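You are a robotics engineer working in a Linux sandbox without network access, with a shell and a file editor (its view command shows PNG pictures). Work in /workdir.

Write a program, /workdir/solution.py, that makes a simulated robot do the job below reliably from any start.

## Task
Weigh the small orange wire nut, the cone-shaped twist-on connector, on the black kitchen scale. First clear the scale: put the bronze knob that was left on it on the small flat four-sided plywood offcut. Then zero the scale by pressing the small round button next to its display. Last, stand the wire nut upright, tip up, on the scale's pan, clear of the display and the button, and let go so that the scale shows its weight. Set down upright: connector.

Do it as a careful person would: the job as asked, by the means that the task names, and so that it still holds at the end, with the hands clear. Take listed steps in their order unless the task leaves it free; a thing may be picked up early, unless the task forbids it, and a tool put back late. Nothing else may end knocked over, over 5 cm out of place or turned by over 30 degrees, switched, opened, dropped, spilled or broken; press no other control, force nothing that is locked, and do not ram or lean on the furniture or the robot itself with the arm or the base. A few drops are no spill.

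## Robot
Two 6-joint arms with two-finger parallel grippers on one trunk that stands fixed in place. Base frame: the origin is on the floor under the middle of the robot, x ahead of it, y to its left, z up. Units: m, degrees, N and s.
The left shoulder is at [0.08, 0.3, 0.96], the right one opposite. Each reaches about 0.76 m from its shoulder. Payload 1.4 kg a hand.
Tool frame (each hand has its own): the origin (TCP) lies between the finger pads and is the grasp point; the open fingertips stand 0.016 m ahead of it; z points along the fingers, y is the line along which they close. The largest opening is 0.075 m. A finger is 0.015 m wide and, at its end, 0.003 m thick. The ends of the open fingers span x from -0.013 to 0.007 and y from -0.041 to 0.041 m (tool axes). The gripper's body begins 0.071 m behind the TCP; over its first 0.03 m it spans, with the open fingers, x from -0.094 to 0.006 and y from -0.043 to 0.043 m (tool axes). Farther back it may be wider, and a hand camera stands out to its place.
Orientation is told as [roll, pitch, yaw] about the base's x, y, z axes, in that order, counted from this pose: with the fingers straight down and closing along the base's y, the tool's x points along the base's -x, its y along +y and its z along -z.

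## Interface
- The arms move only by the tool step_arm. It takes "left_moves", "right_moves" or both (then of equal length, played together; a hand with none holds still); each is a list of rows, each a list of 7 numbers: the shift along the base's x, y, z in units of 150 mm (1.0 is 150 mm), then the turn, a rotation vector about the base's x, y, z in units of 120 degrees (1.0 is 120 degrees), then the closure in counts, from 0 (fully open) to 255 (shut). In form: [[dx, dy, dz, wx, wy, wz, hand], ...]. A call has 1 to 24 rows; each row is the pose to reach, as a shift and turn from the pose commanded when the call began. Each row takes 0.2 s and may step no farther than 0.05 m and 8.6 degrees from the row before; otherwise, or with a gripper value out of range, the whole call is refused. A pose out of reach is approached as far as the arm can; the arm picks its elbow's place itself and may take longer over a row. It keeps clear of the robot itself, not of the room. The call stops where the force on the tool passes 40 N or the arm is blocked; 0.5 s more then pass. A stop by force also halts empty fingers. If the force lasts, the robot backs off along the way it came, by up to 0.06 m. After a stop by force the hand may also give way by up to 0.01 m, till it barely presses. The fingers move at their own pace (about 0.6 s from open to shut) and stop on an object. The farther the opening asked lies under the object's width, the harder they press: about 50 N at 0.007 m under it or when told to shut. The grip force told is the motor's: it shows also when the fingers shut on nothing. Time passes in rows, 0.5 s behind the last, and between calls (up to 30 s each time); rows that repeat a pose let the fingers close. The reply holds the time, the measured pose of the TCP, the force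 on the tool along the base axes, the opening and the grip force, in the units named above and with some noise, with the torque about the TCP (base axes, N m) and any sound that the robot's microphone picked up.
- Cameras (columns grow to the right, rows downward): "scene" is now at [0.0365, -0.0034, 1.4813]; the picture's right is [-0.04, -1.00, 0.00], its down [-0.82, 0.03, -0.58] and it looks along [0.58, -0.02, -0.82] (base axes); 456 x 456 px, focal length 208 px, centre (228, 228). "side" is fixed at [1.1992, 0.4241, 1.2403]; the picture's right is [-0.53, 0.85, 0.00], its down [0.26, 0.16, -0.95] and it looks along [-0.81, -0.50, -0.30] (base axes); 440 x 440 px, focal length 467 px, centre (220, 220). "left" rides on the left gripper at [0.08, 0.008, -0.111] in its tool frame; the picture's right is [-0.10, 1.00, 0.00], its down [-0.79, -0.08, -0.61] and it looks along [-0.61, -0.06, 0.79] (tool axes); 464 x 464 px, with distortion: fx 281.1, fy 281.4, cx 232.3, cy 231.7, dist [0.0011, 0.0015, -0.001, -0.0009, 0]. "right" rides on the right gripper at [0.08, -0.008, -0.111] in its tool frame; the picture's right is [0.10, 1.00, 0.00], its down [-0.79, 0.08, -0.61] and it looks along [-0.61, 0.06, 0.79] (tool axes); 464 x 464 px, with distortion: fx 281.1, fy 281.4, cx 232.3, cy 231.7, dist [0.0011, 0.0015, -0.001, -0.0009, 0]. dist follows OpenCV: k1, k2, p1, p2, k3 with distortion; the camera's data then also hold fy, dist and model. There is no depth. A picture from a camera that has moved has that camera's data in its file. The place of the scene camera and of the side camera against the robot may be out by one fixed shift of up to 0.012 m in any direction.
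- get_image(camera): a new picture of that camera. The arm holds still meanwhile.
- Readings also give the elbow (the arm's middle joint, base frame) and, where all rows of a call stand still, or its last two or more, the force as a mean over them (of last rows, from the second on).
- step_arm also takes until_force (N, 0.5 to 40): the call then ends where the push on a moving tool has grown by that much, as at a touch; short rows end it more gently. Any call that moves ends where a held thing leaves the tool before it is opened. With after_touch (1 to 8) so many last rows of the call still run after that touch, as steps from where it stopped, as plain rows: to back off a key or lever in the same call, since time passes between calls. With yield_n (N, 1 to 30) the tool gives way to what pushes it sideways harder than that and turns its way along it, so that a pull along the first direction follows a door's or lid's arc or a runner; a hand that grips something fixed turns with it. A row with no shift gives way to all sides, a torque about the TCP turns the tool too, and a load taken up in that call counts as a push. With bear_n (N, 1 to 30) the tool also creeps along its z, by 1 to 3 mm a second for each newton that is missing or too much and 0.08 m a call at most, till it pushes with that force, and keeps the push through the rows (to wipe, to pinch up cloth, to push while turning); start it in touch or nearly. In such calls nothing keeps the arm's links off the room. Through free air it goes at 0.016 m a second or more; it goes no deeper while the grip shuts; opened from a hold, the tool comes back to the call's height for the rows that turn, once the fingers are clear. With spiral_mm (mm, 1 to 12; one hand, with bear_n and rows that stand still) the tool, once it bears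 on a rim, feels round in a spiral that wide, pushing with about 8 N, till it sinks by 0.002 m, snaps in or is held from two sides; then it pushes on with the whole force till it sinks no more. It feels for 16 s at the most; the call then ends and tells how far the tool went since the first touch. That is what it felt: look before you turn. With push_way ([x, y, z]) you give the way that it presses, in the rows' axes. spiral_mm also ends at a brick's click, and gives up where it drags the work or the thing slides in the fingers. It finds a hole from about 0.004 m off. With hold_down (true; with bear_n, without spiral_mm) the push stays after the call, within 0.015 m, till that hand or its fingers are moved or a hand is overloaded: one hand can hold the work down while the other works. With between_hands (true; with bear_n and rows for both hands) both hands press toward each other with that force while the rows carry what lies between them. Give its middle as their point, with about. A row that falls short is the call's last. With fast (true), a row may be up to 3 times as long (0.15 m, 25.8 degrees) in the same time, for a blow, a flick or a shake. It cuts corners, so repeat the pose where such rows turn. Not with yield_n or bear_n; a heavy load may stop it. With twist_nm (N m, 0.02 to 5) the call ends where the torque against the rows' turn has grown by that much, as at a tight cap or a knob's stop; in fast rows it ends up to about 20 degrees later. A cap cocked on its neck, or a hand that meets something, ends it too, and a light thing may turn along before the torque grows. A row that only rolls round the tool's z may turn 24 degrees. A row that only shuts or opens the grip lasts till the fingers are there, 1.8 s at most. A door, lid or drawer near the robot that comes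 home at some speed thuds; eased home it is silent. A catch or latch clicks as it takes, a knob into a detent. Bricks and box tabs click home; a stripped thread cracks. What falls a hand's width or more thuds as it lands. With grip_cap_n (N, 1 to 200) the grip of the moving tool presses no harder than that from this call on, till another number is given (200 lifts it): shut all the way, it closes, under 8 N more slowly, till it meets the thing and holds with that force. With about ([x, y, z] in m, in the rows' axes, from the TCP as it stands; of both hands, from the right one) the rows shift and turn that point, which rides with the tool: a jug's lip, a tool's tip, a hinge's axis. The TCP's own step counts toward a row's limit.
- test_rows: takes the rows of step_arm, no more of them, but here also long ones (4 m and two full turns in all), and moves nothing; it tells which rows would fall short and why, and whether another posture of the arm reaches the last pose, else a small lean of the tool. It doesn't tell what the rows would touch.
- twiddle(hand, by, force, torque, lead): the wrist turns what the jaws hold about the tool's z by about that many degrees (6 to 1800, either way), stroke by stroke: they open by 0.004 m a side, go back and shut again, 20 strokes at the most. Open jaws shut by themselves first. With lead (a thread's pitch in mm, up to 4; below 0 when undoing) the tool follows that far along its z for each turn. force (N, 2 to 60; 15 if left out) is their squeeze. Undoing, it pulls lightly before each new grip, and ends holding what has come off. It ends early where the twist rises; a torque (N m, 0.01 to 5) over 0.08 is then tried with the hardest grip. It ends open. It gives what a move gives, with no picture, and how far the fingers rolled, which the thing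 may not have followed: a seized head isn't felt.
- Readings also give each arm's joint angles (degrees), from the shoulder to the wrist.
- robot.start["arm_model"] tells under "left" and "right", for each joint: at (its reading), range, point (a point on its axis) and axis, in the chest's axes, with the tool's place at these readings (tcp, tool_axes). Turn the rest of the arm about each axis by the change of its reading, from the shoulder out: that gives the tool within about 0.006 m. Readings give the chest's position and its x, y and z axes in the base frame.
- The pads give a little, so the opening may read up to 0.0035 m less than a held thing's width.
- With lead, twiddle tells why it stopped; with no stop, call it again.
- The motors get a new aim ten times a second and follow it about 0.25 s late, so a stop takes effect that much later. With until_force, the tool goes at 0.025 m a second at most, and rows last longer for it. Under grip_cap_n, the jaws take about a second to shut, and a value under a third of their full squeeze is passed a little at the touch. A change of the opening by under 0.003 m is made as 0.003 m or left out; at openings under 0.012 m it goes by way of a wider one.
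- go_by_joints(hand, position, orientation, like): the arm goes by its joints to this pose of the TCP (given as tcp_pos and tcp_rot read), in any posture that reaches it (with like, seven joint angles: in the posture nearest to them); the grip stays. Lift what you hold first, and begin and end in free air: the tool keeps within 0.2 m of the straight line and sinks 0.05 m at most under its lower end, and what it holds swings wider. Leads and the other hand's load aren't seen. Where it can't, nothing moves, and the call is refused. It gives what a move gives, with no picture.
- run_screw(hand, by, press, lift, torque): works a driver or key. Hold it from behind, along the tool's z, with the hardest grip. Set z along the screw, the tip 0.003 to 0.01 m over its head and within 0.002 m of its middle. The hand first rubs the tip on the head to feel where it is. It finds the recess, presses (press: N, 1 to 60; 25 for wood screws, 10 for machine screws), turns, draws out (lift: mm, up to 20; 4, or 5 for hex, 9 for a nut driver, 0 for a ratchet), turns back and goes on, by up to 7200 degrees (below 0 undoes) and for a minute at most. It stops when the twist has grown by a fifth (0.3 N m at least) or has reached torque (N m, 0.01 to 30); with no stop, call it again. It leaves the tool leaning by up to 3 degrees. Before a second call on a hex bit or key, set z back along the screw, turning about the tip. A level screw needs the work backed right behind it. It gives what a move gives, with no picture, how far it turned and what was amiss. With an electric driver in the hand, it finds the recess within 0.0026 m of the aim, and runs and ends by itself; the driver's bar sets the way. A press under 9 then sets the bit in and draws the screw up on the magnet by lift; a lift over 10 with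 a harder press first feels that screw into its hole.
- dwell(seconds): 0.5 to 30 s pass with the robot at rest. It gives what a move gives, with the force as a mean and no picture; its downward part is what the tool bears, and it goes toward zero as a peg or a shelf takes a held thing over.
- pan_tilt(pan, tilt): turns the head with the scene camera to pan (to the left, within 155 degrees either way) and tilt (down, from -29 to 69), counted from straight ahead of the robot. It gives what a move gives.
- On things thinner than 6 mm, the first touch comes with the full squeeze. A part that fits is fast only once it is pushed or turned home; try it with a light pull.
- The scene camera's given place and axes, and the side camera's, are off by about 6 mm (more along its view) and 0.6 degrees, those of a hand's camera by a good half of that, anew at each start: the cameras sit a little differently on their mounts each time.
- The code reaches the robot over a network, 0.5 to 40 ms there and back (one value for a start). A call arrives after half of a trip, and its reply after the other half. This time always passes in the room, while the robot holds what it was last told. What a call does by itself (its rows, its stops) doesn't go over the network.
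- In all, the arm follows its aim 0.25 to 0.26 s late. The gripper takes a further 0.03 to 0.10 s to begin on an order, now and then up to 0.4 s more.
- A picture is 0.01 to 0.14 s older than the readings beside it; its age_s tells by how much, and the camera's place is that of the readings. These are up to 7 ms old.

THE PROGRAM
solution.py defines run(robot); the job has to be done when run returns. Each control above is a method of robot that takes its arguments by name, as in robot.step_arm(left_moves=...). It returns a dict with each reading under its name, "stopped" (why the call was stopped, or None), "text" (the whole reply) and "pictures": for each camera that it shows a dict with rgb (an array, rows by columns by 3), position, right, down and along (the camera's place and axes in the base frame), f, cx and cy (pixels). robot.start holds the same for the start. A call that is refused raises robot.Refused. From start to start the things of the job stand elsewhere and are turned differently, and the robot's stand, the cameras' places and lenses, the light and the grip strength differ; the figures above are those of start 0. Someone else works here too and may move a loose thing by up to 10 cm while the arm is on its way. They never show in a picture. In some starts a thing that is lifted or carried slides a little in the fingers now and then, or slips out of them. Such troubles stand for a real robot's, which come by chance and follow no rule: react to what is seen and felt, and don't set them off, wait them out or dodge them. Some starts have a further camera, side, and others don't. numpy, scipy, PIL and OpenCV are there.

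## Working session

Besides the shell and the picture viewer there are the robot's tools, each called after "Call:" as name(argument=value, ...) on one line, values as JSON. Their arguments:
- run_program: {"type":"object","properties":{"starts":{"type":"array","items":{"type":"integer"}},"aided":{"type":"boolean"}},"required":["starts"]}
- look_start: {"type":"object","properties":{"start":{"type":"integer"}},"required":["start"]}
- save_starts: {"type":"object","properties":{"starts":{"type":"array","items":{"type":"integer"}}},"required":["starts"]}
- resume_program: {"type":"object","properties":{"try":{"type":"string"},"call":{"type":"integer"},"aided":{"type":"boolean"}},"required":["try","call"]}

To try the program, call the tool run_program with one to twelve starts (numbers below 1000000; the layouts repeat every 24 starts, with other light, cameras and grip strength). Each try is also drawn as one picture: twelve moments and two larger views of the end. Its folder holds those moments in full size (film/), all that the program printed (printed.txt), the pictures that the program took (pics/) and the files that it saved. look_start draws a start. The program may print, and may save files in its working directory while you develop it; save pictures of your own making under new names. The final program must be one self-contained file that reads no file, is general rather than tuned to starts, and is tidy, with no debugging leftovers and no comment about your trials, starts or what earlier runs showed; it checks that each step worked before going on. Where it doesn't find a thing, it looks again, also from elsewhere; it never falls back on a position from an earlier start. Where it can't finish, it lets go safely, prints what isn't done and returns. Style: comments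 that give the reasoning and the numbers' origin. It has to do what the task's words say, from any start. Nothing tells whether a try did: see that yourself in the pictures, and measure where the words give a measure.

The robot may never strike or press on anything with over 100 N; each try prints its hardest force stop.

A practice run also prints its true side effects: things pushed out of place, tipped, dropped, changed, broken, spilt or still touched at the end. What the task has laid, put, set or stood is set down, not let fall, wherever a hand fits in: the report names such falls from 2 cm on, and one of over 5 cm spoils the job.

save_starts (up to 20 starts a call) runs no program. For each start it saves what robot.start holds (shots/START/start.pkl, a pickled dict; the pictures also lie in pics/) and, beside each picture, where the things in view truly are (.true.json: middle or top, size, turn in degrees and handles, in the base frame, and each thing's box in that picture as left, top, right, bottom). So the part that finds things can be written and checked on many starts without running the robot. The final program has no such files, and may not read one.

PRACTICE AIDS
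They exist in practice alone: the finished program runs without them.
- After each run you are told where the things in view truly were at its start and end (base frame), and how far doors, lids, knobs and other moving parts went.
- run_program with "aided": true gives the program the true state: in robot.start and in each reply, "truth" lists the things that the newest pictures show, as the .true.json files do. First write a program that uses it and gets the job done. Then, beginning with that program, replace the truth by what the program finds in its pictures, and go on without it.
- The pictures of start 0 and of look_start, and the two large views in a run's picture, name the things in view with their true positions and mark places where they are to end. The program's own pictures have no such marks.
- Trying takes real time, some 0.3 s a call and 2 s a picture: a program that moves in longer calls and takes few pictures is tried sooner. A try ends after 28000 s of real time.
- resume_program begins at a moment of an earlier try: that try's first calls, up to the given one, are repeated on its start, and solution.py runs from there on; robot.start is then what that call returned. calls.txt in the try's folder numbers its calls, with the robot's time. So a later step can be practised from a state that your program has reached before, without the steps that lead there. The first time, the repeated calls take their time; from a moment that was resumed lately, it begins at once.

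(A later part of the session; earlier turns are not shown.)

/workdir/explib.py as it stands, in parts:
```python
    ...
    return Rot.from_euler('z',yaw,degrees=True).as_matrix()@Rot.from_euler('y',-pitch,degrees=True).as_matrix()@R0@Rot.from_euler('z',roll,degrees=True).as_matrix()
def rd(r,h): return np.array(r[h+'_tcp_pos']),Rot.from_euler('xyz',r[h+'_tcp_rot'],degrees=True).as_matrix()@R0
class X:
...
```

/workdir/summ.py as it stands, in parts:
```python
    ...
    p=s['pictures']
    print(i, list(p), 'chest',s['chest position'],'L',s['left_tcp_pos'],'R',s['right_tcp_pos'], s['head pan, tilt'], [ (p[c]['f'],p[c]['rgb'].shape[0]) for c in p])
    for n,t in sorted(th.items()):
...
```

View /workdir/v/m.png

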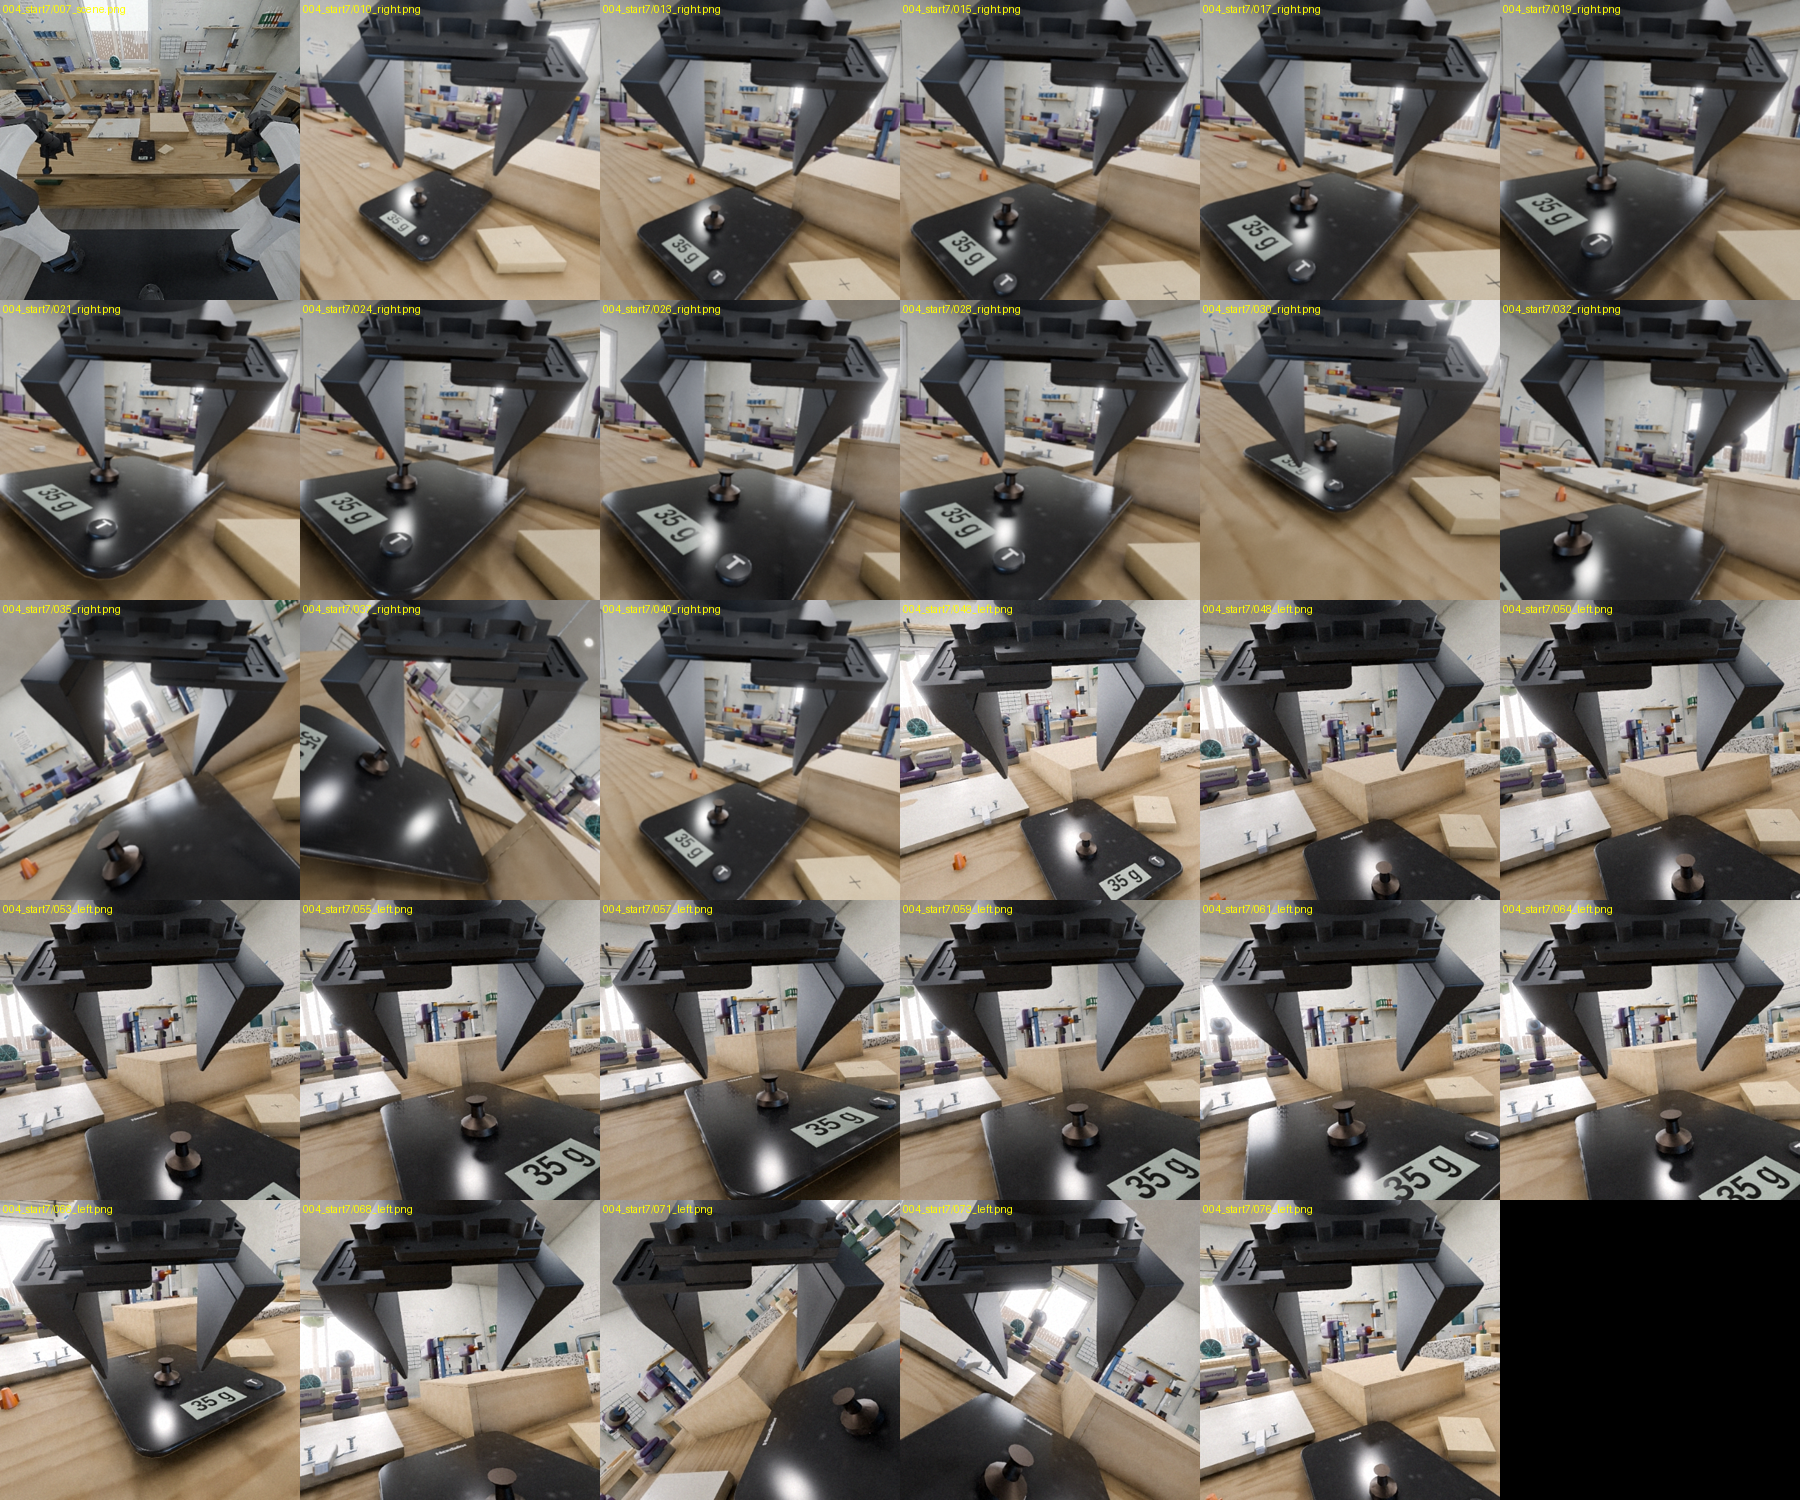

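```bash
cd /workdir; cat > vis.py <<'E'
import numpy as np, cv2, pickle, glob
from scipy.spatial.transform import Rotation as Rot
from scipy import ndimage as ndi
R0=np.diag([-1.,1,-1])
def rv(v): return Rot.from_rotvec(v).as_matrix()
def rd(r,h): return np.array(r[h+'_tcp_pos']),Rot.from_euler('xyz',r[h+'_tcp_rot'],degrees=True).as_matrix()@R0
class Cam:
    def __init__(s,p):
        s.rgb=p['rgb'];s.c=np.array(p['position'],float)
        s.R=Rot.from_matrix(np.array([p['right'],p['down'],p['along']]).T).as_matrix()
        s.f=np.array([p['f'],p.get('fy',p['f'])]);s.pp=np.array([p['cx'],p['cy']]);s.k=np.array(p.get('dist',np.zeros(5)))
    def proj(s,P,R=None,c=None):
        R=s.R if R is None else R;c=s.c if c is None else c
        q=(P-c)@R; z=np.maximum(q[...,2],1e-3); x=q[...,0]/z;y=q[...,1]/z
        r2=np.minimum(x*x+y*y,3);k1,k2,p1,p2,k3=s.k;g=1+k1*r2+k2*r2*r2
        xx=np.clip(x,-2,2);yy=np.clip(y,-2,2)
        return np.stack([x*g+2*p1*xx*yy+p2*(r2+2*xx*xx),y*g+p1*(r2+2*yy*yy)+2*p2*xx*yy],-1)*s.f+s.pp-.5
    def ray(s,uv,R=None):
        R=s.R if R is None else R
        K=np.array([[s.f[0],0,s.pp[0]-.5],[0,s.f[1],s.pp[1]-.5],[0,0,1]])
        n=cv2.undistortPoints(np.array(uv,float).reshape(-1,1,2),K,s.k.astype(float)).reshape(-1,2)
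        return np.c_[n,np.ones(len(n))]@R.T
def samp(img,uv):
    return ndi.map_coordinates(img,[uv[...,1],uv[...,0]],order=1,mode='nearest')
def rrect(hx,hy,r,ds):
    P=[];N=[]
    for k,(sx,sy) in enumerate(((1,1),(-1,1),(-1,-1),(1,-1))):
        c=np.array([sx*(hx-r),sy*(hy-r)])
        if r>0:
            for a in (np.arange(6)+.5)/6*np.pi/2+k*np.pi/2:
                n=np.array([np.cos(a),np.sin(a)]);P.append(c+r*n);N.append(n)
        a=(k+1)*np.pi/2;n=np.array([np.cos(a),np.sin(a)]);t=np.array([-n[1],n[0]])
        L=2*((hx-r) if k%2==0 else (hy-r))
        for u in (np.arange(ds[k%2])+.5)/ds[k%2]:
            P.append(c+r*n+t*L*(u if r>0 else .06+.88*u));N.append(n)
    return np.array(P),np.array(N)
PAR=dict(r=.016,t=.006,dx=-.086,dy=0,dhx=.014,dhy=.03,br=.009,hx=.11,hy=.085,bias=0.)
def scale_model(S,c,par=PAR):
    P,N=rrect(par['hx'],par['hy'],par['r'],(24,18))
    P=np.c_[P,np.zeros(len(P))]+S;N=np.c_[N,np.zeros(len(N))]
    near=((c-P)*N).sum(1)>0
    P[near,2]-=par['t']
    D,M=rrect(par['dhx'],par['dhy'],0,(6,12))
    D=np.c_[D+[par['dx'],par['dy']],np.zeros(len(D))]+S;M=np.c_[M,np.zeros(len(M))]
    kind=np.r_[near*1,np.full(len(D),2)]
    return np.r_[P,D],np.r_[N,-M],kind
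def img_normals(cam,P,N,R,c):
    T=np.cross(N,[0,0,1.])
    u=cam.proj(P,R,c);t=cam.proj(P+1e-4*T,R,c)-u;o=cam.proj(P+1e-4*N,R,c)-u
    n=np.c_[t[:,1],-t[:,0]];n/=np.linalg.norm(n,axis=1)[:,None]+1e-12
    n*=np.sign((n*o).sum(1))[:,None]
    return u,n
def edges(g,u,n,L):
    s=np.arange(-L-1,L+1.01,.5);t=np.c_[-n[:,1],n[:,0]]
    pr=sum(samp(g,u[:,None]+s[None,:,None]*n[:,None]+k*t[:,None]) for k in(-1,0,1))/3
    d=(pr[:,2:]-pr[:,:-2]);s=s[1:-1]
    i=np.argmax(d[:,1:-1],1)+1;a=np.arange(len(u))
    y0,y1,y2=d[a,i-1],d[a,i],d[a,i+1]
    ok=(y1>=y0)&(y1>=y2)
    off=s[i]+.5*np.clip(.5*(y0-y2)/np.minimum(y0-2*y1+y2,-1e-6),-1,1)
    return off,np.where(ok,y1,0)
def grip_mask(ims):
    a=np.array([cv2.GaussianBlur(i.astype(np.float32).max(2),(0,0),1) for i in ims])
    m=(np.median(a,0)<95)
    m[:170]=0
    return m
def free_mask(h):
    m=np.ones((464,464),np.uint8)
    polys={'right':[[(150,172),(165,180),(158,330),(305,330),(292,190),(312,188),(450,335),(464,464),(0,464),(0,310)]],
           'left':[[(150,197),(170,197),(172,345),(315,345),(300,185),(320,183),(464,330),(464,464),(0,464),(15,345)]]}
    cv2.fillPoly(m,[np.array(p) for p in polys[h]],0)
    m=cv2.erode(m,np.ones((13,13),np.uint8));m[:4]=0;m[:,:4]=0;m[:,-4:]=0
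    return m
def inside(m,u):
    i=np.clip(np.round(u),0,len(m)-1).astype(int);return m[i[...,1],i[...,0]]>0
def fit_scale(cam,S,mask,R=None,c=None,par=PAR,coarse=True,sig=(.1,.03)):
    g=cv2.GaussianBlur(cam.rgb[...,0].astype(np.float32),(0,0),.7)
    R=cam.R if R is None else R;c=cam.c if c is None else c
    Rp,cp=R,c
    if coarse:
        gb=cv2.GaussianBlur(g,(0,0),2.5);P,N,k=scale_model(S,c,par);best=(-1e9,)
        for roll in np.radians(np.arange(-6,6.1,2)):
            Rr=R@rv([0,0,roll]);u,n=img_normals(cam,P,N,Rr,c)
            A=np.radians(np.arange(-9,9.1,.6));W=np.array([[a,b,0] for a in A for b in A])
            Rs=Rr@Rot.from_rotvec(W).as_matrix()
            U=np.array([cam.proj(P,r,c) for r in Rs])
            sc=(np.clip(samp(gb,U+4*n)-samp(gb,U-4*n),-40,50)*inside(mask,U)).sum(1)
            if sc.max()>best[0]:best=(sc.max(),Rs[sc.argmax()])
        R=best[1]
    for L in (12,10,8,6,4,3,2,2):
        P,N,k=scale_model(S,c,par);u,n=img_normals(cam,P,N,R,c)
        off,st=edges(g,u,n,L);ok=inside(mask,u)&(st>6)
        tgt=u+off[:,None]*n
        for it in range(3):
            u=cam.proj(P,R,c);e=((tgt-u)*n).sum(1)-par['bias']
            J=np.array([((cam.proj(P,rv(d[:3])@R,c+d[3:])-u)*n).sum(1)/1e-5 for d in np.eye(6)*1e-5]).T
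            w=ok/(1+(e/(L/4))**2)/1.0**2
            pr=np.r_[Rot.from_matrix(Rp@R.T).as_rotvec(),cp-c];Wp=np.repeat(1/np.array(sig)**2,3)
            H=J.T@(J*w[:,None])+np.diag(Wp)
            d=np.linalg.solve(H,J.T@(w*e)+Wp*pr);R=rv(d[:3])@R;c=c+d[3:]
    vis=inside(mask,u)
    return dict(R=R,c=c,ok=ok,tgt=tgt,n=n,e=e,k=k,u=u,good=(ok&(abs(e)<1)).sum(),vis=vis.sum(),cov=np.linalg.inv(H))
def draw(cam,f,z=2):
    im=cv2.resize(cam.rgb,None,fx=z,fy=z,interpolation=cv2.INTER_CUBIC).copy()
    for u,o,e in zip(f['u'],f['ok'],f['e']):
        if np.abs(u).max()<1e3: cv2.circle(im,tuple(np.round((u+.5)*z-.5).astype(int)),1,(0,255,0) if o and abs(e)<1 else (255,0,0),-1)
    return im[::-1,::-1]
def tile(ims,out,cols):
    h,w=ims[0].shape[:2];rows=-(-len(ims)//cols);W=np.zeros((rows*h,cols*w,3),np.uint8)
    for i,m in enumerate(ims):W[i//cols*h:i//cols*h+h,i%cols*w:i%cols*w+w]=m
    cv2.imwrite(out,W[...,::-1])
def truth(r,n):
    for t in r['truth']:
        if t['name']==n:return t
E
cat > t1.py <<'E'
from vis import *
log=pickle.load(open('runs/004_start7/log.pkl','rb'))
S=np.array([.65,.05,.898]);ims=[]
for tag,h,r in log[1:]:
    cam=Cam(r['pictures'][h]);f=fit_scale(cam,S,free_mask(h))
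    print(h,f['good'],f['vis'],np.degrees(Rot.from_matrix(f['R']@cam.R.T).as_rotvec()).round(1),((f['c']-cam.c)*1000).round(1),np.sqrt(np.diag(f['cov'])[3:]).round(4))
    ims.append(draw(cam,f)[330:])
tile([ims[i] for i in (0,2,4,14,18,23)],'v/z.png',2)
E
python3 t1.py
```

```text
right 87 142 [-3.2  3.4  3.2] [  2.8 -27.6   2. ] [0.0012 0.0013 0.0023]
right 84 135 [-3.5  2.9  2.6] [  0.2 -24.9  -1.6] [0.001  0.0009 0.0019]
right 88 131 [-3.9  3.2  2.3] [ -0.7 -24.6  -5.3] [0.0007 0.0006 0.0011]
right 70 125 [-4.1  2.8  3.2] [  2.5 -25.5  -3.5] [0.0006 0.0006 0.0014]
right 38 113 [-11.3   7.   -1.3] [-12.1  -6.6  31.8] [0.0008 0.0013 0.0013]
right 46 121 [-8.3  1.  -0.1] [-5.8 -2.2 11. ] [0.0006 0.001  0.0012]
right 26 113 [-13.1   5.9  -0.8] [-11.    5.9  23. ] [0.0007 0.0011 0.0014]
right 38 119 [-7.2  6.1 -0.3] [ -4.2 -10.6  10.5] [0.0005 0.0008 0.0009]
right 39 121 [-11.8   7.2  -0.8] [-11.6  -1.   31.4] [0.0008 0.0013 0.0012]
right 29 88 [-4.3  0.3 -0.4] [  8.    4.5 -13.9] [0.0014 0.0014 0.0025]
right 55 67 [-4.2  2.5  2. ] [  3.  -15.7  -9.4] [0.0007 0.001  0.0014]
right 23 59 [-6.   3.4  2.8] [-4.3  0.  23.2] [0.0056 0.0033 0.0064]
right 50 79 [-4.1  3.   2.2] [ 13.5 -14.3  -6.1] [0.0011 0.0005 0.001 ]
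right 84 136 [-3.7  2.8  2.9] [  0.9 -21.3  -3. ] [0.0009 0.0008 0.0016]
left 96 122 [ 1.  -1.3 -0.9] [-3.2 10.7  5.9] [0.0009 0.0013 0.0017]
left 57 65 [ 3.1 -3.4  1.5] [-20.3  -6.8   1.8] [0.006  0.0042 0.0024]
left 56 62 [ 1.9 -1.5 -0.4] [-5.2  6.4  5.1] [0.0046 0.0027 0.0017]
left 63 71 [ 1.1 -1.1 -0.9] [2.1 9.5 3.1] [0.0007 0.001  0.0014]
left 71 93 [ 1.9 -0.9 -0.4] [-0.7  6.7  5.3] [0.0003 0.0005 0.0007]
left 75 117 [ 2.2 -1.  -0.5] [-4.5  7.2  5.5] [0.0003 0.0005 0.0006]
left 67 86 [ 1.9 -0.9 -0.4] [-0.7  6.4  5.9] [0.0004 0.0005 0.0008]
left 39 99 [-1.3 -2.7  1.1] [  2.3  -5.1 -13.6] [0.0005 0.0006 0.0006]
left 68 83 [ 1.3 -1.2 -1.2] [1.  6.3 1.6] [0.0004 0.0008 0.0009]
left 77 116 [ 1.7 -1.5 -0.8] [-4.6  2.5  2.8] [0.0007 0.0007 0.001 ]
left 41 50 [ 2.  -1.6 -0.2] [-6.1  3.   3.3] [0.0067 0.0055 0.0017]
left 39 44 [ 1.5 -1.  -0.7] [ 6.5 -3.4  3.7] [0.0236 0.0244 0.0105]
left 31 52 [ 6.1 -1.9 -0.6] [-0.4 -8.7 -2.5] [0.0032 0.0023 0.0025]
left 58 65 [ 2.9 -3.5  1.5] [-20.6  -6.3   1.2] [0.0062 0.0045 0.0026]
```

View /workdir/v/z.png

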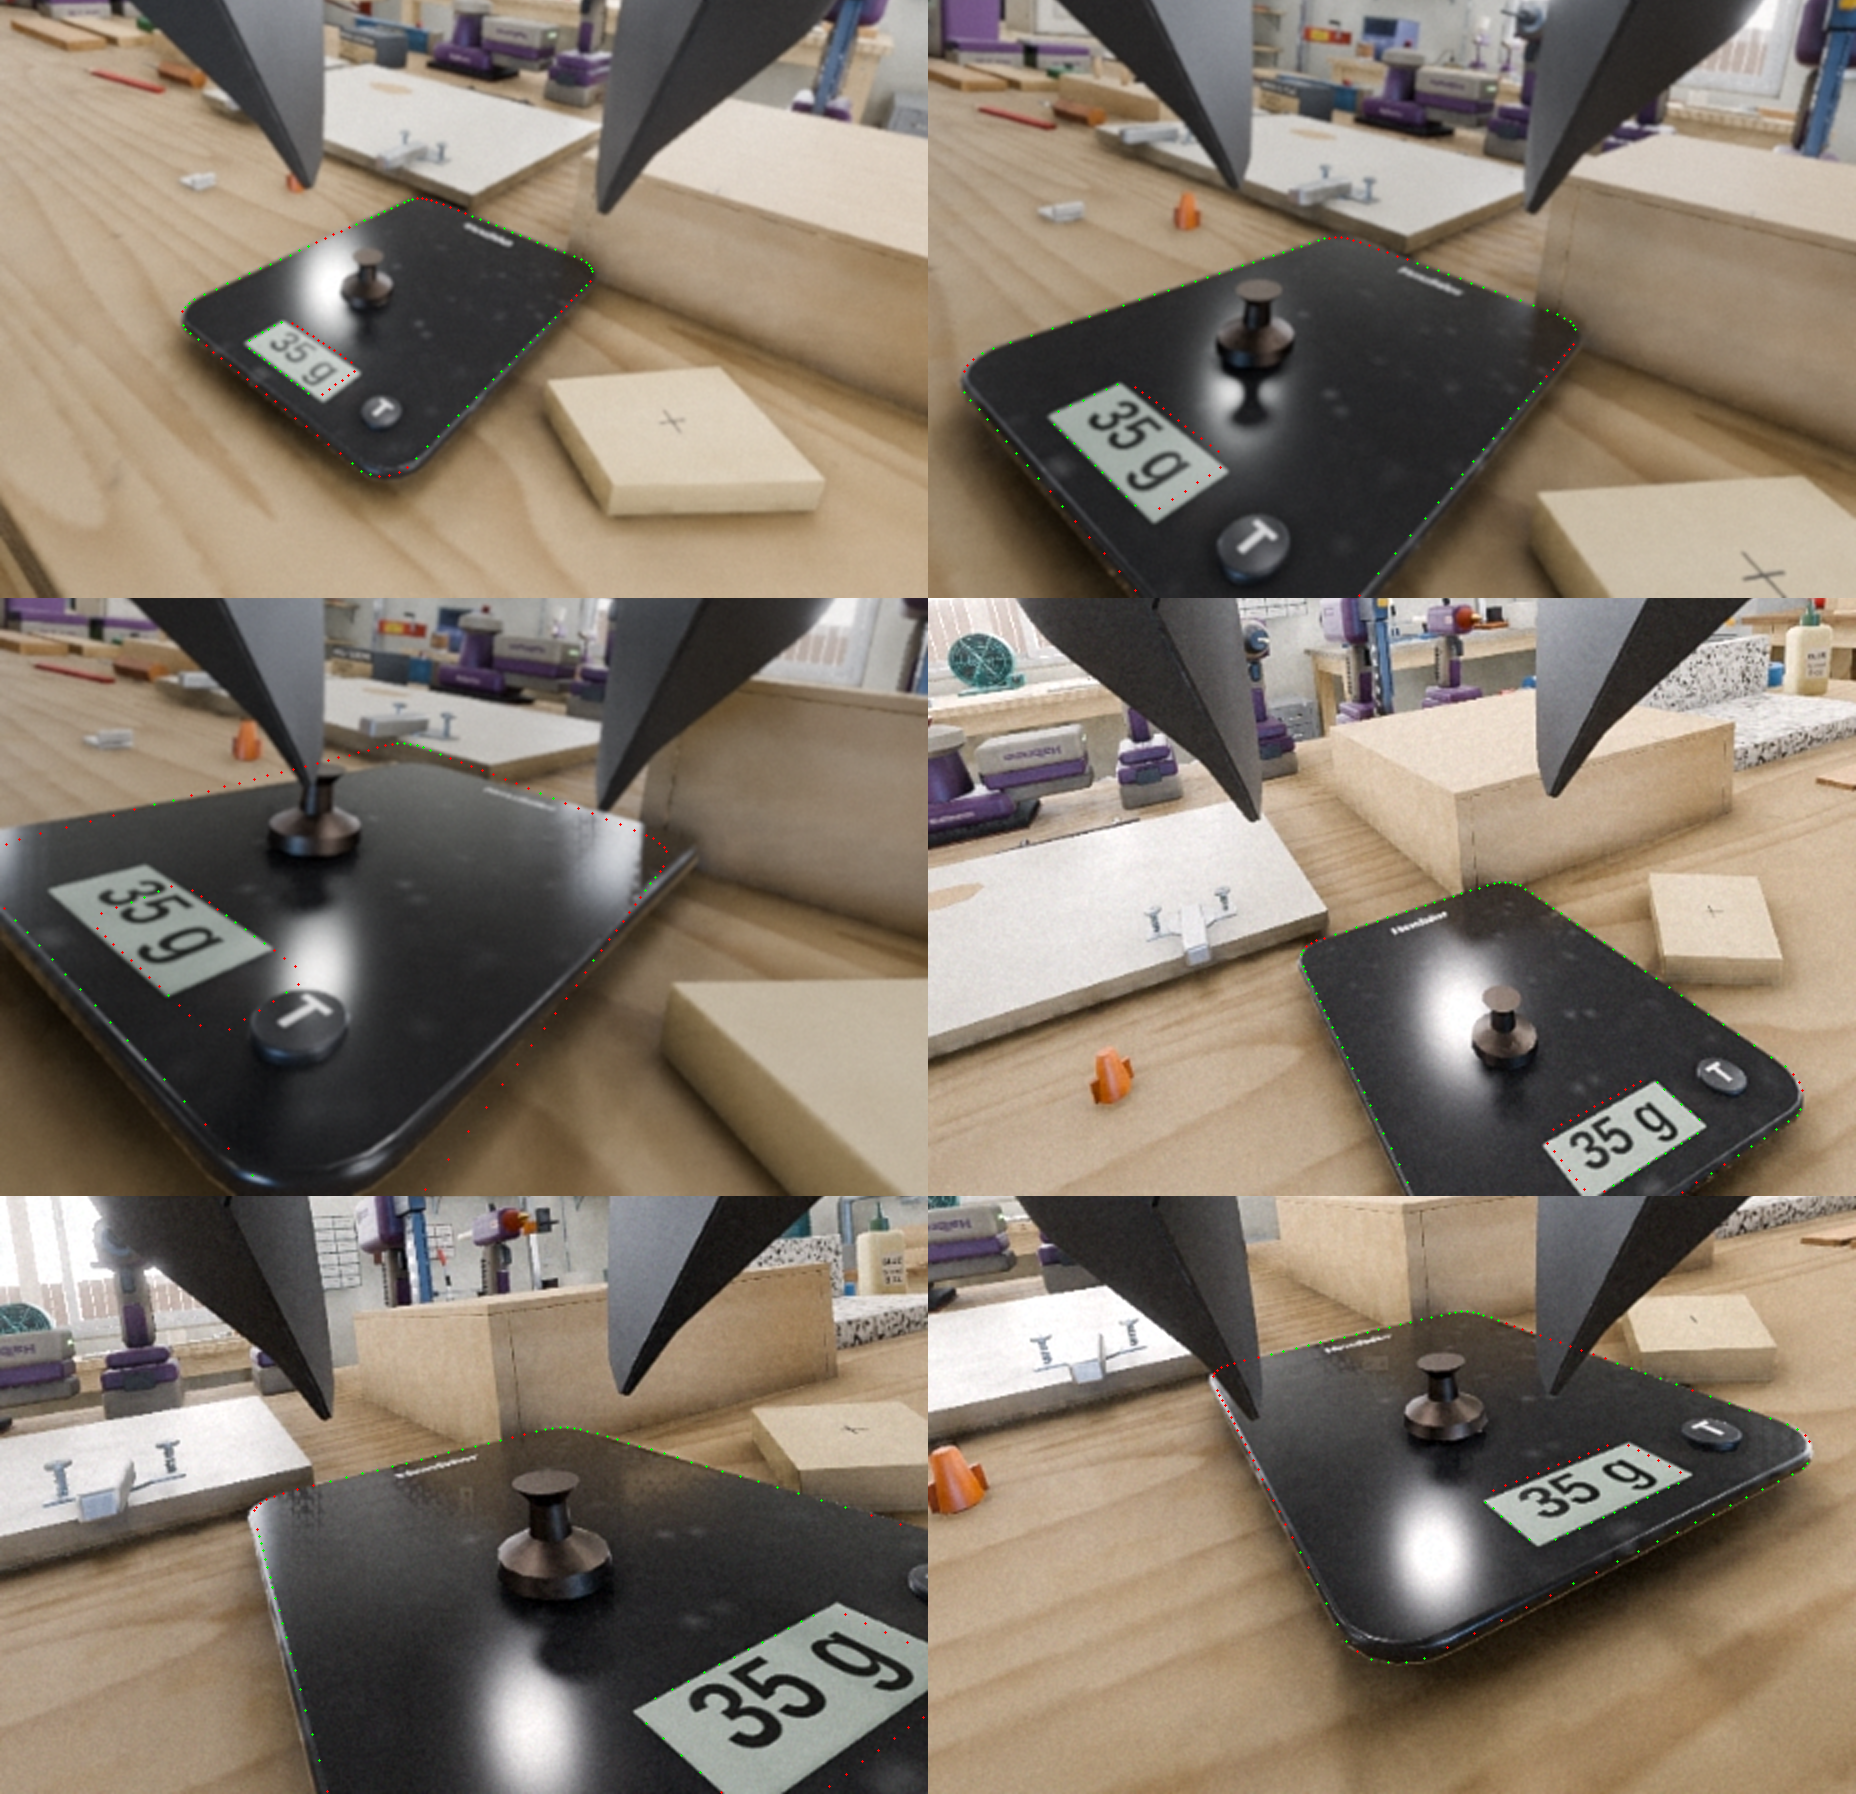

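```bash
cd /workdir; cat > t2.py <<'E'
from vis import *
import vis
from scipy.optimize import least_squares
par=dict(PAR);par.update(dhx=.013,dhy=.031,dx=-.087)
data=[]
for st in (0,3,7,13,18):
    log=pickle.load(open(f'runs/004_start{st}/log.pkl','rb'))
    S=np.array(truth(log[0][2],'kitchen scale')['centre'])+[0,0,.009]
    for tag,h,r in log[1:]: data.append((st,h,Cam(r['pictures'][h]),S,r))
def fitall(par):
    out=[];prev=None
    for st,h,cam,S,r in data:
        m=free_mask(h)
        if prev is None or prev[0]!=(st,h): f=fit_scale(cam,S,m,par=par)
        else:
            f=fit_scale(cam,S,m,cam.R@prev[1],cam.c+cam.R@prev[2],par=par,coarse=False,sig=(.02,.005))
        if prev is None or prev[0]!=(st,h) or (f['good']>.55*f['vis'] and f['vis']>90): prev=((st,h),cam.R.T@f['R'],cam.R.T@(f['c']-cam.c))
        out.append(f)
    return out
keys=['r','t','dx','dy','dhx','dhy','bias']
for rnd in range(4):
    F=fitall(par);A=0;b=0
    for (st,h,cam,S,r),f in zip(data,F):
        if f['vis']<100 or f['good']<.45*f['vis']:continue
        R,c,n=f['R'],f['c'],f['n']
        def res(par,R,c): return ((f['tgt']-cam.proj(scale_model(S,f['c'],par)[0],R,c))*n).sum(1)-par['bias']
        e=res(par,R,c);w=f['ok']/(1+(e/.7)**2)*np.where(f['k']==1,.3,1)
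        Jc=np.array([(e-res(par,rv(d[:3])@R,c+d[3:]))/1e-5 for d in np.eye(6)*1e-5]).T
        Jp=np.array([(e-res({**par,k:par[k]+1e-5},R,c))/1e-5 for k in keys]).T
        sw=np.sqrt(w)[:,None];Jc*=sw;Jp*=sw;e=e*sw[:,0]
        Q=np.eye(len(e))-Jc@np.linalg.pinv(Jc)
        A=A+Jp.T@Q@Jp;b=b+Jp.T@Q@e
    d=np.linalg.solve(A,b)
    for k,v in zip(keys,d):par[k]+=v
    print({k:round(float(v),5) for k,v in par.items()},sum(f['good'] for f in F)/sum(f['vis'] for f in F))
F=fitall(par)
pickle.dump((par,[(st,h,cam.R,cam.c,f['R'],f['c'],f['cov'],f['good'],f['vis'],r[h+'_joint angles'],rd(r,h)) for (st,h,cam,S,r),f in zip(data,F)]),open('cal.pkl','wb'))
for (st,h,cam,S,r),f in zip(data,F):
    if st in(7,13):
        p,Rt=rd(r,h);dR=f['R']@cam.R.T;pt=f['c']+dR@(p-cam.c)
        print(st,h,f['good'],f['vis'],np.degrees(Rot.from_matrix(dR).as_rotvec()).round(1),'cam',((f['c']-cam.c)*1000).round(1),'tcp',((pt-p)*1000).round(1),(np.sqrt(np.diag(f['cov'])[3:])*1000).round(1))
E
python3 t2.py
```

```text
Traceback (most recent call last):
  File "/workdir/t2.py", line 8, in <module>
    S=np.array(truth(log[0][2],'kitchen scale')['centre'])+[0,0,.009]
               ~~~~~~~~~~~~~~~~~~~~~~~~~~~~~~~~^^^^^^^^^^
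TypeError: 'NoneType' object is not subscriptable
```

```bash
cd /workdir; cat >> vis.py <<'E'
import json
def truth0(st):
    th={}
    for f in glob.glob(f'shots/{st%24}/pics/*.true.json'):
        for t in json.load(open(f))['things']: th[t['name']]=t
    return th
E
sed -i "s/truth(log\[0\]\[2\],'kitchen scale')/truth0(st)['kitchen scale']/" t2.py; python3 t2.py
```

```text
{'r': 0.017, 't': 0.00559, 'dx': -0.08661, 'dy': -0.00031, 'dhx': 0.01258, 'dhy': 0.03103, 'br': 0.009, 'hx': 0.11, 'hy': 0.085, 'bias': -0.11688} 0.7212213740458016
{'r': 0.01774, 't': 0.00522, 'dx': -0.08639, 'dy': -0.00052, 'dhx': 0.01238, 'dhy': 0.03098, 'br': 0.009, 'hx': 0.11, 'hy': 0.085, 'bias': -0.20325} 0.7504202965000765
{'r': 0.01802, 't': 0.00544, 'dx': -0.08652, 'dy': -0.00048, 'dhx': 0.01232, 'dhy': 0.03099, 'br': 0.009, 'hx': 0.11, 'hy': 0.085, 'bias': -0.20567} 0.7144391591222955
{'r': 0.01816, 't': 0.00557, 'dx': -0.0866, 'dy': -0.00044, 'dhx': 0.01232, 'dhy': 0.031, 'br': 0.009, 'hx': 0.11, 'hy': 0.085, 'bias': -0.19358} 0.7105545343137255Traceback (most recent call last):
  File "/workdir/t2.py", line 37, in <module>
    pickle.dump((par,[(st,h,cam.R,cam.c,f['R'],f['c'],f['cov'],f['good'],f['vis'],r[h+'_joint angles'],rd(r,h)) for (st,h,cam,S,r),f in zip(data,F)]),open('cal.pkl','wb'))
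                                                                                  ~^^^^^^^^^^^^^^^^^^^
KeyError: 'right_joint angles'
```

```bash
cd /workdir; python3 -c "
import pickle
log=pickle.load(open('runs/004_start7/log.pkl','rb'))
r=log[3][2];print(list(r));print(r['text'])"
python3 - <<'E'
s=open('/workdir/t2.py').read()
s=s.replace("r[h+'_joint angles'],rd(r,h)","None,tcp(cam,h)").replace("p,Rt=rd(r,h);","p,Rt=tcp(cam,h);").replace("range(4)","range(1)").replace("par.update(dhx=.013,dhy=.031,dx=-.087)","par.update(dhx=.0123,dhy=.031,dx=-.0866,dy=-.0004,r=.018,t=.0056,bias=-.2)")
open('/workdir/t2.py','w').write(s)
open('/workdir/vis.py','a').write('''
def _mount():
    s=pickle.load(open('shots/0/start.pkl','rb'));M={}
    for h in('left','right'):
        p,R=rd(s,h);cam=Cam(s['pictures'][h]);M[h]=(R.T@cam.R,R.T@(cam.c-p))
    return M
MOUNT=_mount()
def tcp(cam,h):
    R=cam.R@MOUNT[h][0].T;return cam.c-R@MOUNT[h][1],R
''')
E
python3 -c "
from vis import *
print(MOUNT)"; python3 t2.py
```

```text
['stopped', 'text', 'taken', 'truth', 'pictures']
taken
{'left': (array([[-9.71828678e-02, -7.86594224e-01, -6.09774563e-01],
       [ 9.95266538e-01, -7.67518061e-02, -5.96127344e-02],
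       [ 8.97335846e-05, -6.12681554e-01,  7.90329871e-01]]), array([ 0.07990631,  0.0078201 , -0.11049651])), 'right': (array([[ 9.79003582e-02, -7.86353852e-01, -6.09969785e-01],
       [ 9.95196212e-01,  7.72719290e-02,  6.01127917e-02],
       [-1.36383441e-04, -6.12924684e-01,  7.90141325e-01]]), array([ 0.08237366, -0.00885131, -0.11024089]))}
{'r': 0.01817, 't': 0.0053, 'dx': -0.08643, 'dy': -0.00052, 'dhx': 0.01232, 'dhy': 0.031, 'br': 0.009, 'hx': 0.11, 'hy': 0.085, 'bias': -0.19297} 0.7571014050091631
7 right 95 141 [-3.2  3.6  3. ] cam [  3.7 -25.8   1.7] tcp [ -2.7 -22.3  -9.2] [1.3 1.3 2.2]
7 right 99 136 [-3.7  3.2  2.6] cam [  2.2 -24.1  -0.5] tcp [ -2.7 -20.6 -11.7] [0.9 0.8 1.5]
7 right 103 132 [-4.2  3.5  2.6] cam [  1.3 -24.3  -3.6] tcp [ -3.3 -20.6 -16.1] [0.6 0.6 0.9]
7 right 86 125 [-4.   3.   2.8] cam [  2.7 -24.1  -4.1] tcp [ -2.1 -19.9 -15.3] [0.5 0.4 0.8]
7 right 66 114 [-4.4  5.6  2.9] cam [  5.8 -22.5  -0.4] tcp [ -0.2 -18.6 -17.3] [0.5 0.5 0.9]
7 right 51 120 [-3.7  4.4  2.6] cam [  2.8 -21.4   2. ] tcp [ -2.4 -17.6 -11.5] [0.6 0.5 1. ]
7 right 62 114 [-4.7  6.2  2.9] cam [  4.4 -23.9  -3.5] tcp [ -1.8 -19.9 -22.1] [0.5 0.5 0.9]
7 right 60 121 [-5.3  5.3  2.2] cam [  4.3 -20.2   0.4] tcp [ -0.3 -17.4 -17.3] [0.5 0.5 1. ]
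7 right 69 117 [-4.6  5.8  3.1] cam [  5.1 -19.4  -1.3] tcp [ -1.1 -14.9 -18.8] [0.4 0.5 0.8]
7 right 39 76 [-3.8  6.1  3.3] cam [  5.1 -20.2   5.4] tcp [ -4.8 -17.7 -10.5] [1.6 1.1 2.4]
7 right 50 66 [-4.8  2.9  2.4] cam [  1.5 -16.   -6.2] tcp [ -1.4 -10.9 -18.5] [0.8 1.1 1.5]
7 right 1 53 [-1.2  4.5  6.9] cam [ -5.8 -15.  -13.9] tcp [ -9.6   1.1 -24.9] [4.9 5.  3.9]
7 right 25 67 [-5.8  1.9  0.7] cam [ 15.7 -18.4   2.2] tcp [ 13.7 -19.9 -11.7] [1.6 0.7 1.6]
7 right 101 137 [-4.1  3.2  3.1] cam [  3.3 -20.8  -0.6] tcp [ -2.4 -16.7 -12.3] [0.8 0.7 1.3]
7 left 114 122 [ 1.7 -0.7 -0.9] cam [-1.   7.9 10.4] tcp [-1.4  7.1 10.5] [0.8 1.3 1.5]
7 left 60 64 [ 1.8 -1.1 -0.9] cam [-2.   7.8  7.5] tcp [-2.4  6.6  8.2] [3.2 2.1 1.7]
7 left 58 62 [ 1.9 -1.2 -0.8] cam [-2.4  7.4  6.1] tcp [-2.9  6.2  6.8] [3.  1.8 1.5]
7 left 65 72 [ 1.9 -1.  -0.5] cam [-1.3  6.6  5.5] tcp [-1.6  5.9  5.9] [0.5 0.9 1.1]
7 left 87 99 [ 1.9 -1.2 -0.5] cam [-2.1  6.7  4. ] tcp [-2.3  6.1  4.7] [0.2 0.4 0.6]
7 left 93 117 [ 2.  -1.2 -0.5] cam [-3.8  6.7  3.6] tcp [-3.9  6.3  4.2] [0.3 0.4 0.6]
7 left 76 89 [ 1.8 -1.3 -0.4] cam [-2.3  6.3  4.3] tcp [-2.4  5.7  5.3] [0.3 0.5 0.6]
7 left 72 97 [ 1.8 -1.3 -0.5] cam [-1.6  5.7  3.3] tcp [-1.9  5.   4.1] [0.3 0.6 0.5]
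7 left 75 87 [ 1.9 -1.2 -0.8] cam [-2.4  3.8  3.3] tcp [-2.9  2.6  3.8] [0.3 0.6 0.6]
7 left 108 116 [ 1.6 -1.4 -1.3] cam [-1.9  3.3  2.2] tcp [-2.   1.8  3.6] [0.6 0.6 0.8]
7 left 41 50 [ 1.9 -1.4 -0.5] cam [-4.4  3.8  3.6] tcp [-5.   2.5  4.7] [3.  2.4 1.3]
7 left 40 48 [ 1.6 -1.  -0.7] cam [-0.8  4.4  7.8] tcp [-1.8  3.7  6.6] [4.  3.5 1.8]
7 left 35 53 [ 2.2 -1.  -0.2] cam [-4.4  1.3 -2.9] tcp [-4.2  1.1 -0.4] [2.4 1.9 2. ]
7 left 61 64 [ 1.7 -1.5 -0.5] cam [-4.2  6.7  5.7] tcp [-4.2  6.1  7.4] [3.2 2.2 1.7]
13 right 110 144 [1.  3.4 2. ] cam [  1.6 -23.2   6.1] tcp [ -2.9 -18.6   0.2] [1.  1.1 1.9]
13 right 82 101 [0.4 3.3 2.1] cam [  2.5 -21.6   3.6] tcp [ -1.2 -17.2  -2.7] [0.8 1.1 1.2]
13 right 62 78 [0.2 3.3 2.3] cam [  3.4 -21.7   1.6] tcp [ -0.2 -16.9  -5. ] [1.1 1.  1.6]
13 right 69 90 [0.2 3.1 2.1] cam [  3.2 -21.    0.8] tcp [ -0.2 -16.5  -5.4] [0.5 0.6 0.8]
13 right 58 100 [-0.   3.5  2.8] cam [  4.2 -21.7  -0.4] tcp [ -0.5 -16.   -7.7] [0.7 0.5 0.7]
13 right 66 118 [0.1 3.5 3.1] cam [  5.  -22.5  -0.1] tcp [  0.1 -16.2  -7. ] [0.8 0.6 0.9]
13 right 67 99 [-0.1  3.1  2.7] cam [  4.6 -21.3   0.6] tcp [  0.6 -15.7  -5.8] [0.4 0.6 0.8]
13 right 72 102 [-0.3  3.   2.7] cam [  4.8 -20.4  -0.6] tcp [  0.7 -14.9  -7. ] [0.3 0.4 0.6]
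13 right 76 105 [-0.   3.2  2.6] cam [  2.6 -18.2  -0.8] tcp [ -1.3 -13.   -7.3] [0.4 0.4 0.7]
13 right 68 106 [0.7 3.5 2.4] cam [  1.7 -20.1   1.9] tcp [ -4.  -14.8  -4.1] [0.8 0.7 1.2]
13 right 37 54 [-0.7  2.9  2.7] cam [  2.9 -16.2  -0.3] tcp [  0.1 -10.4  -7.1] [3.3 1.9 1.9]
13 right 27 52 [-0.5 -0.8  3.7] cam [ -0.  -19.2 -14.1] tcp [ -0.7 -10.3 -12.2] [3.8 1.9 2.5]
13 right 42 72 [-1.7  3.1  2.6] cam [  1.2 -20.7   5.7] tcp [ -5.  -17.6  -1.9] [3.5 0.6 2.7]
13 right 94 113 [0.1 3.4 2.4] cam [  1.7 -18.9   3.2] tcp [ -2.6 -14.   -3.5] [0.7 0.9 1.1]
13 left 110 137 [1.2 1.2 0.2] cam [-2.6  1.9  5.1] tcp [-3.2  3.2  1.5] [0.9 1.3 1.6]
13 left 92 98 [1.5 1.3 0.3] cam [-2.2  2.2  4.5] tcp [-2.5  3.4  0.1] [0.7 1.  1.1]
13 left 64 75 [1.4 1.4 0.2] cam [-1.7  2.8  3.5] tcp [-1.9  3.7 -0.9] [0.7 1.  1.4]
13 left 65 80 [1.3 1.4 0.2] cam [-1.7  3.3  2.7] tcp [-1.9  4.1 -1.7] [0.5 0.8 1. ]
13 left 80 104 [1.2 1.4 0.1] cam [-1.4  3.7  0.2] tcp [-1.9  4.3 -3.9] [0.3 0.4 0.5]
13 left 87 115 [1.1 1.4 0.1] cam [-1.5  4.2  1. ] tcp [-1.9  4.7 -3.1] [0.3 0.4 0.6]
13 left 85 101 [1.2 1.3 0. ] cam [-1.3  3.9  1.9] tcp [-1.6  4.3 -2. ] [0.3 0.5 0.6]
13 left 77 108 [1.3 1.3 0. ] cam [-1.5  3.2  1.1] tcp [-1.8  3.5 -3.1] [0.2 0.5 0.5]
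13 left 82 99 [ 1.4  1.4 -0.1] cam [-2.3  1.3  0.9] tcp [-2.8  1.4 -3.6] [0.3 0.5 0.6]
13 left 84 113 [ 1.1  1.3 -0.2] cam [-2.4  2.   2.4] tcp [-3.7  2.5 -1.3] [0.6 0.7 0.9]
13 left 37 52 [ 1.3  1.5 -0.1] cam [-2.1  1.3  1.1] tcp [-2.1  0.8 -3.4] [3.1 2.3 1.3]
13 left 36 46 [1.5 1.2 0.5] cam [-5.2  3.9  0.6] tcp [-4.7  5.2 -3.9] [3.7 2.1 1.5]
13 left 41 54 [ 1.2  1.4 -0.2] cam [-2.8  1.6 -1.3] tcp [-3.1  1.3 -4.6] [2.3 1.6 1.8]
13 left 88 96 [1.4 1.4 0.2] cam [-2.   1.8  4.1] tcp [-2.4  2.8 -0.2] [0.7 1.  1. ]
```

```bash
cd /workdir; cat > t3.py <<'E'
from vis import *
ims={'left':[],'right':[]}
for h in('left','right'):
  A=[]
  for st in range(40):
    s=pickle.load(open(f'shots/{st}/start.pkl','rb'))
    p,R=rd(s,h);cam=Cam(s['pictures'][h])
    A.append(np.r_[R.T@(cam.c-p)*1000,np.degrees(Rot.from_matrix(R.T@cam.R@MOUNT[h][0].T).as_rotvec()),cam.f,cam.pp,cam.k])
    if st<8:
        u=cam.proj(p+np.array([[x,y,.016] for x in(-.013,.007) for y in(-.0375,.0375)])@R.T)
        im=cv2.resize(cam.rgb,None,fx=3,fy=3,interpolation=cv2.INTER_CUBIC)
        for q in u: cv2.circle(im,tuple(np.round((q+.5)*3-.5).astype(int)),2,(255,0,0),-1)
        ims[h].append(im[160*3:250*3,120*3:345*3])
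  A=np.array(A);np.set_printoptions(suppress=True,linewidth=200);print(h,A.mean(0).round(3),'\n',A.std(0).round(3))
tile([x for p in zip(ims['left'][:5],ims['right'][:5]) for x in p],'v/z.png',2)
E
python3 t3.py
```

```text
left [  80.327    7.856 -110.554   -0.008    0.039    0.012  281.1    281.4    232.3    231.7      0.001    0.002   -0.001   -0.001    0.   ] 
 [0.432 0.351 0.288 0.047 0.065 0.067 0.    0.    0.    0.    0.    0.    0.    0.    0.   ]
right [  80.448   -8.071 -110.396    0.023    0.058    0.018  281.1    281.4    232.3    231.7      0.001    0.002   -0.001   -0.001    0.   ] 
 [1.438 1.092 0.348 0.052 0.051 0.06  0.    0.    0.    0.    0.    0.    0.    0.    0.   ]
```

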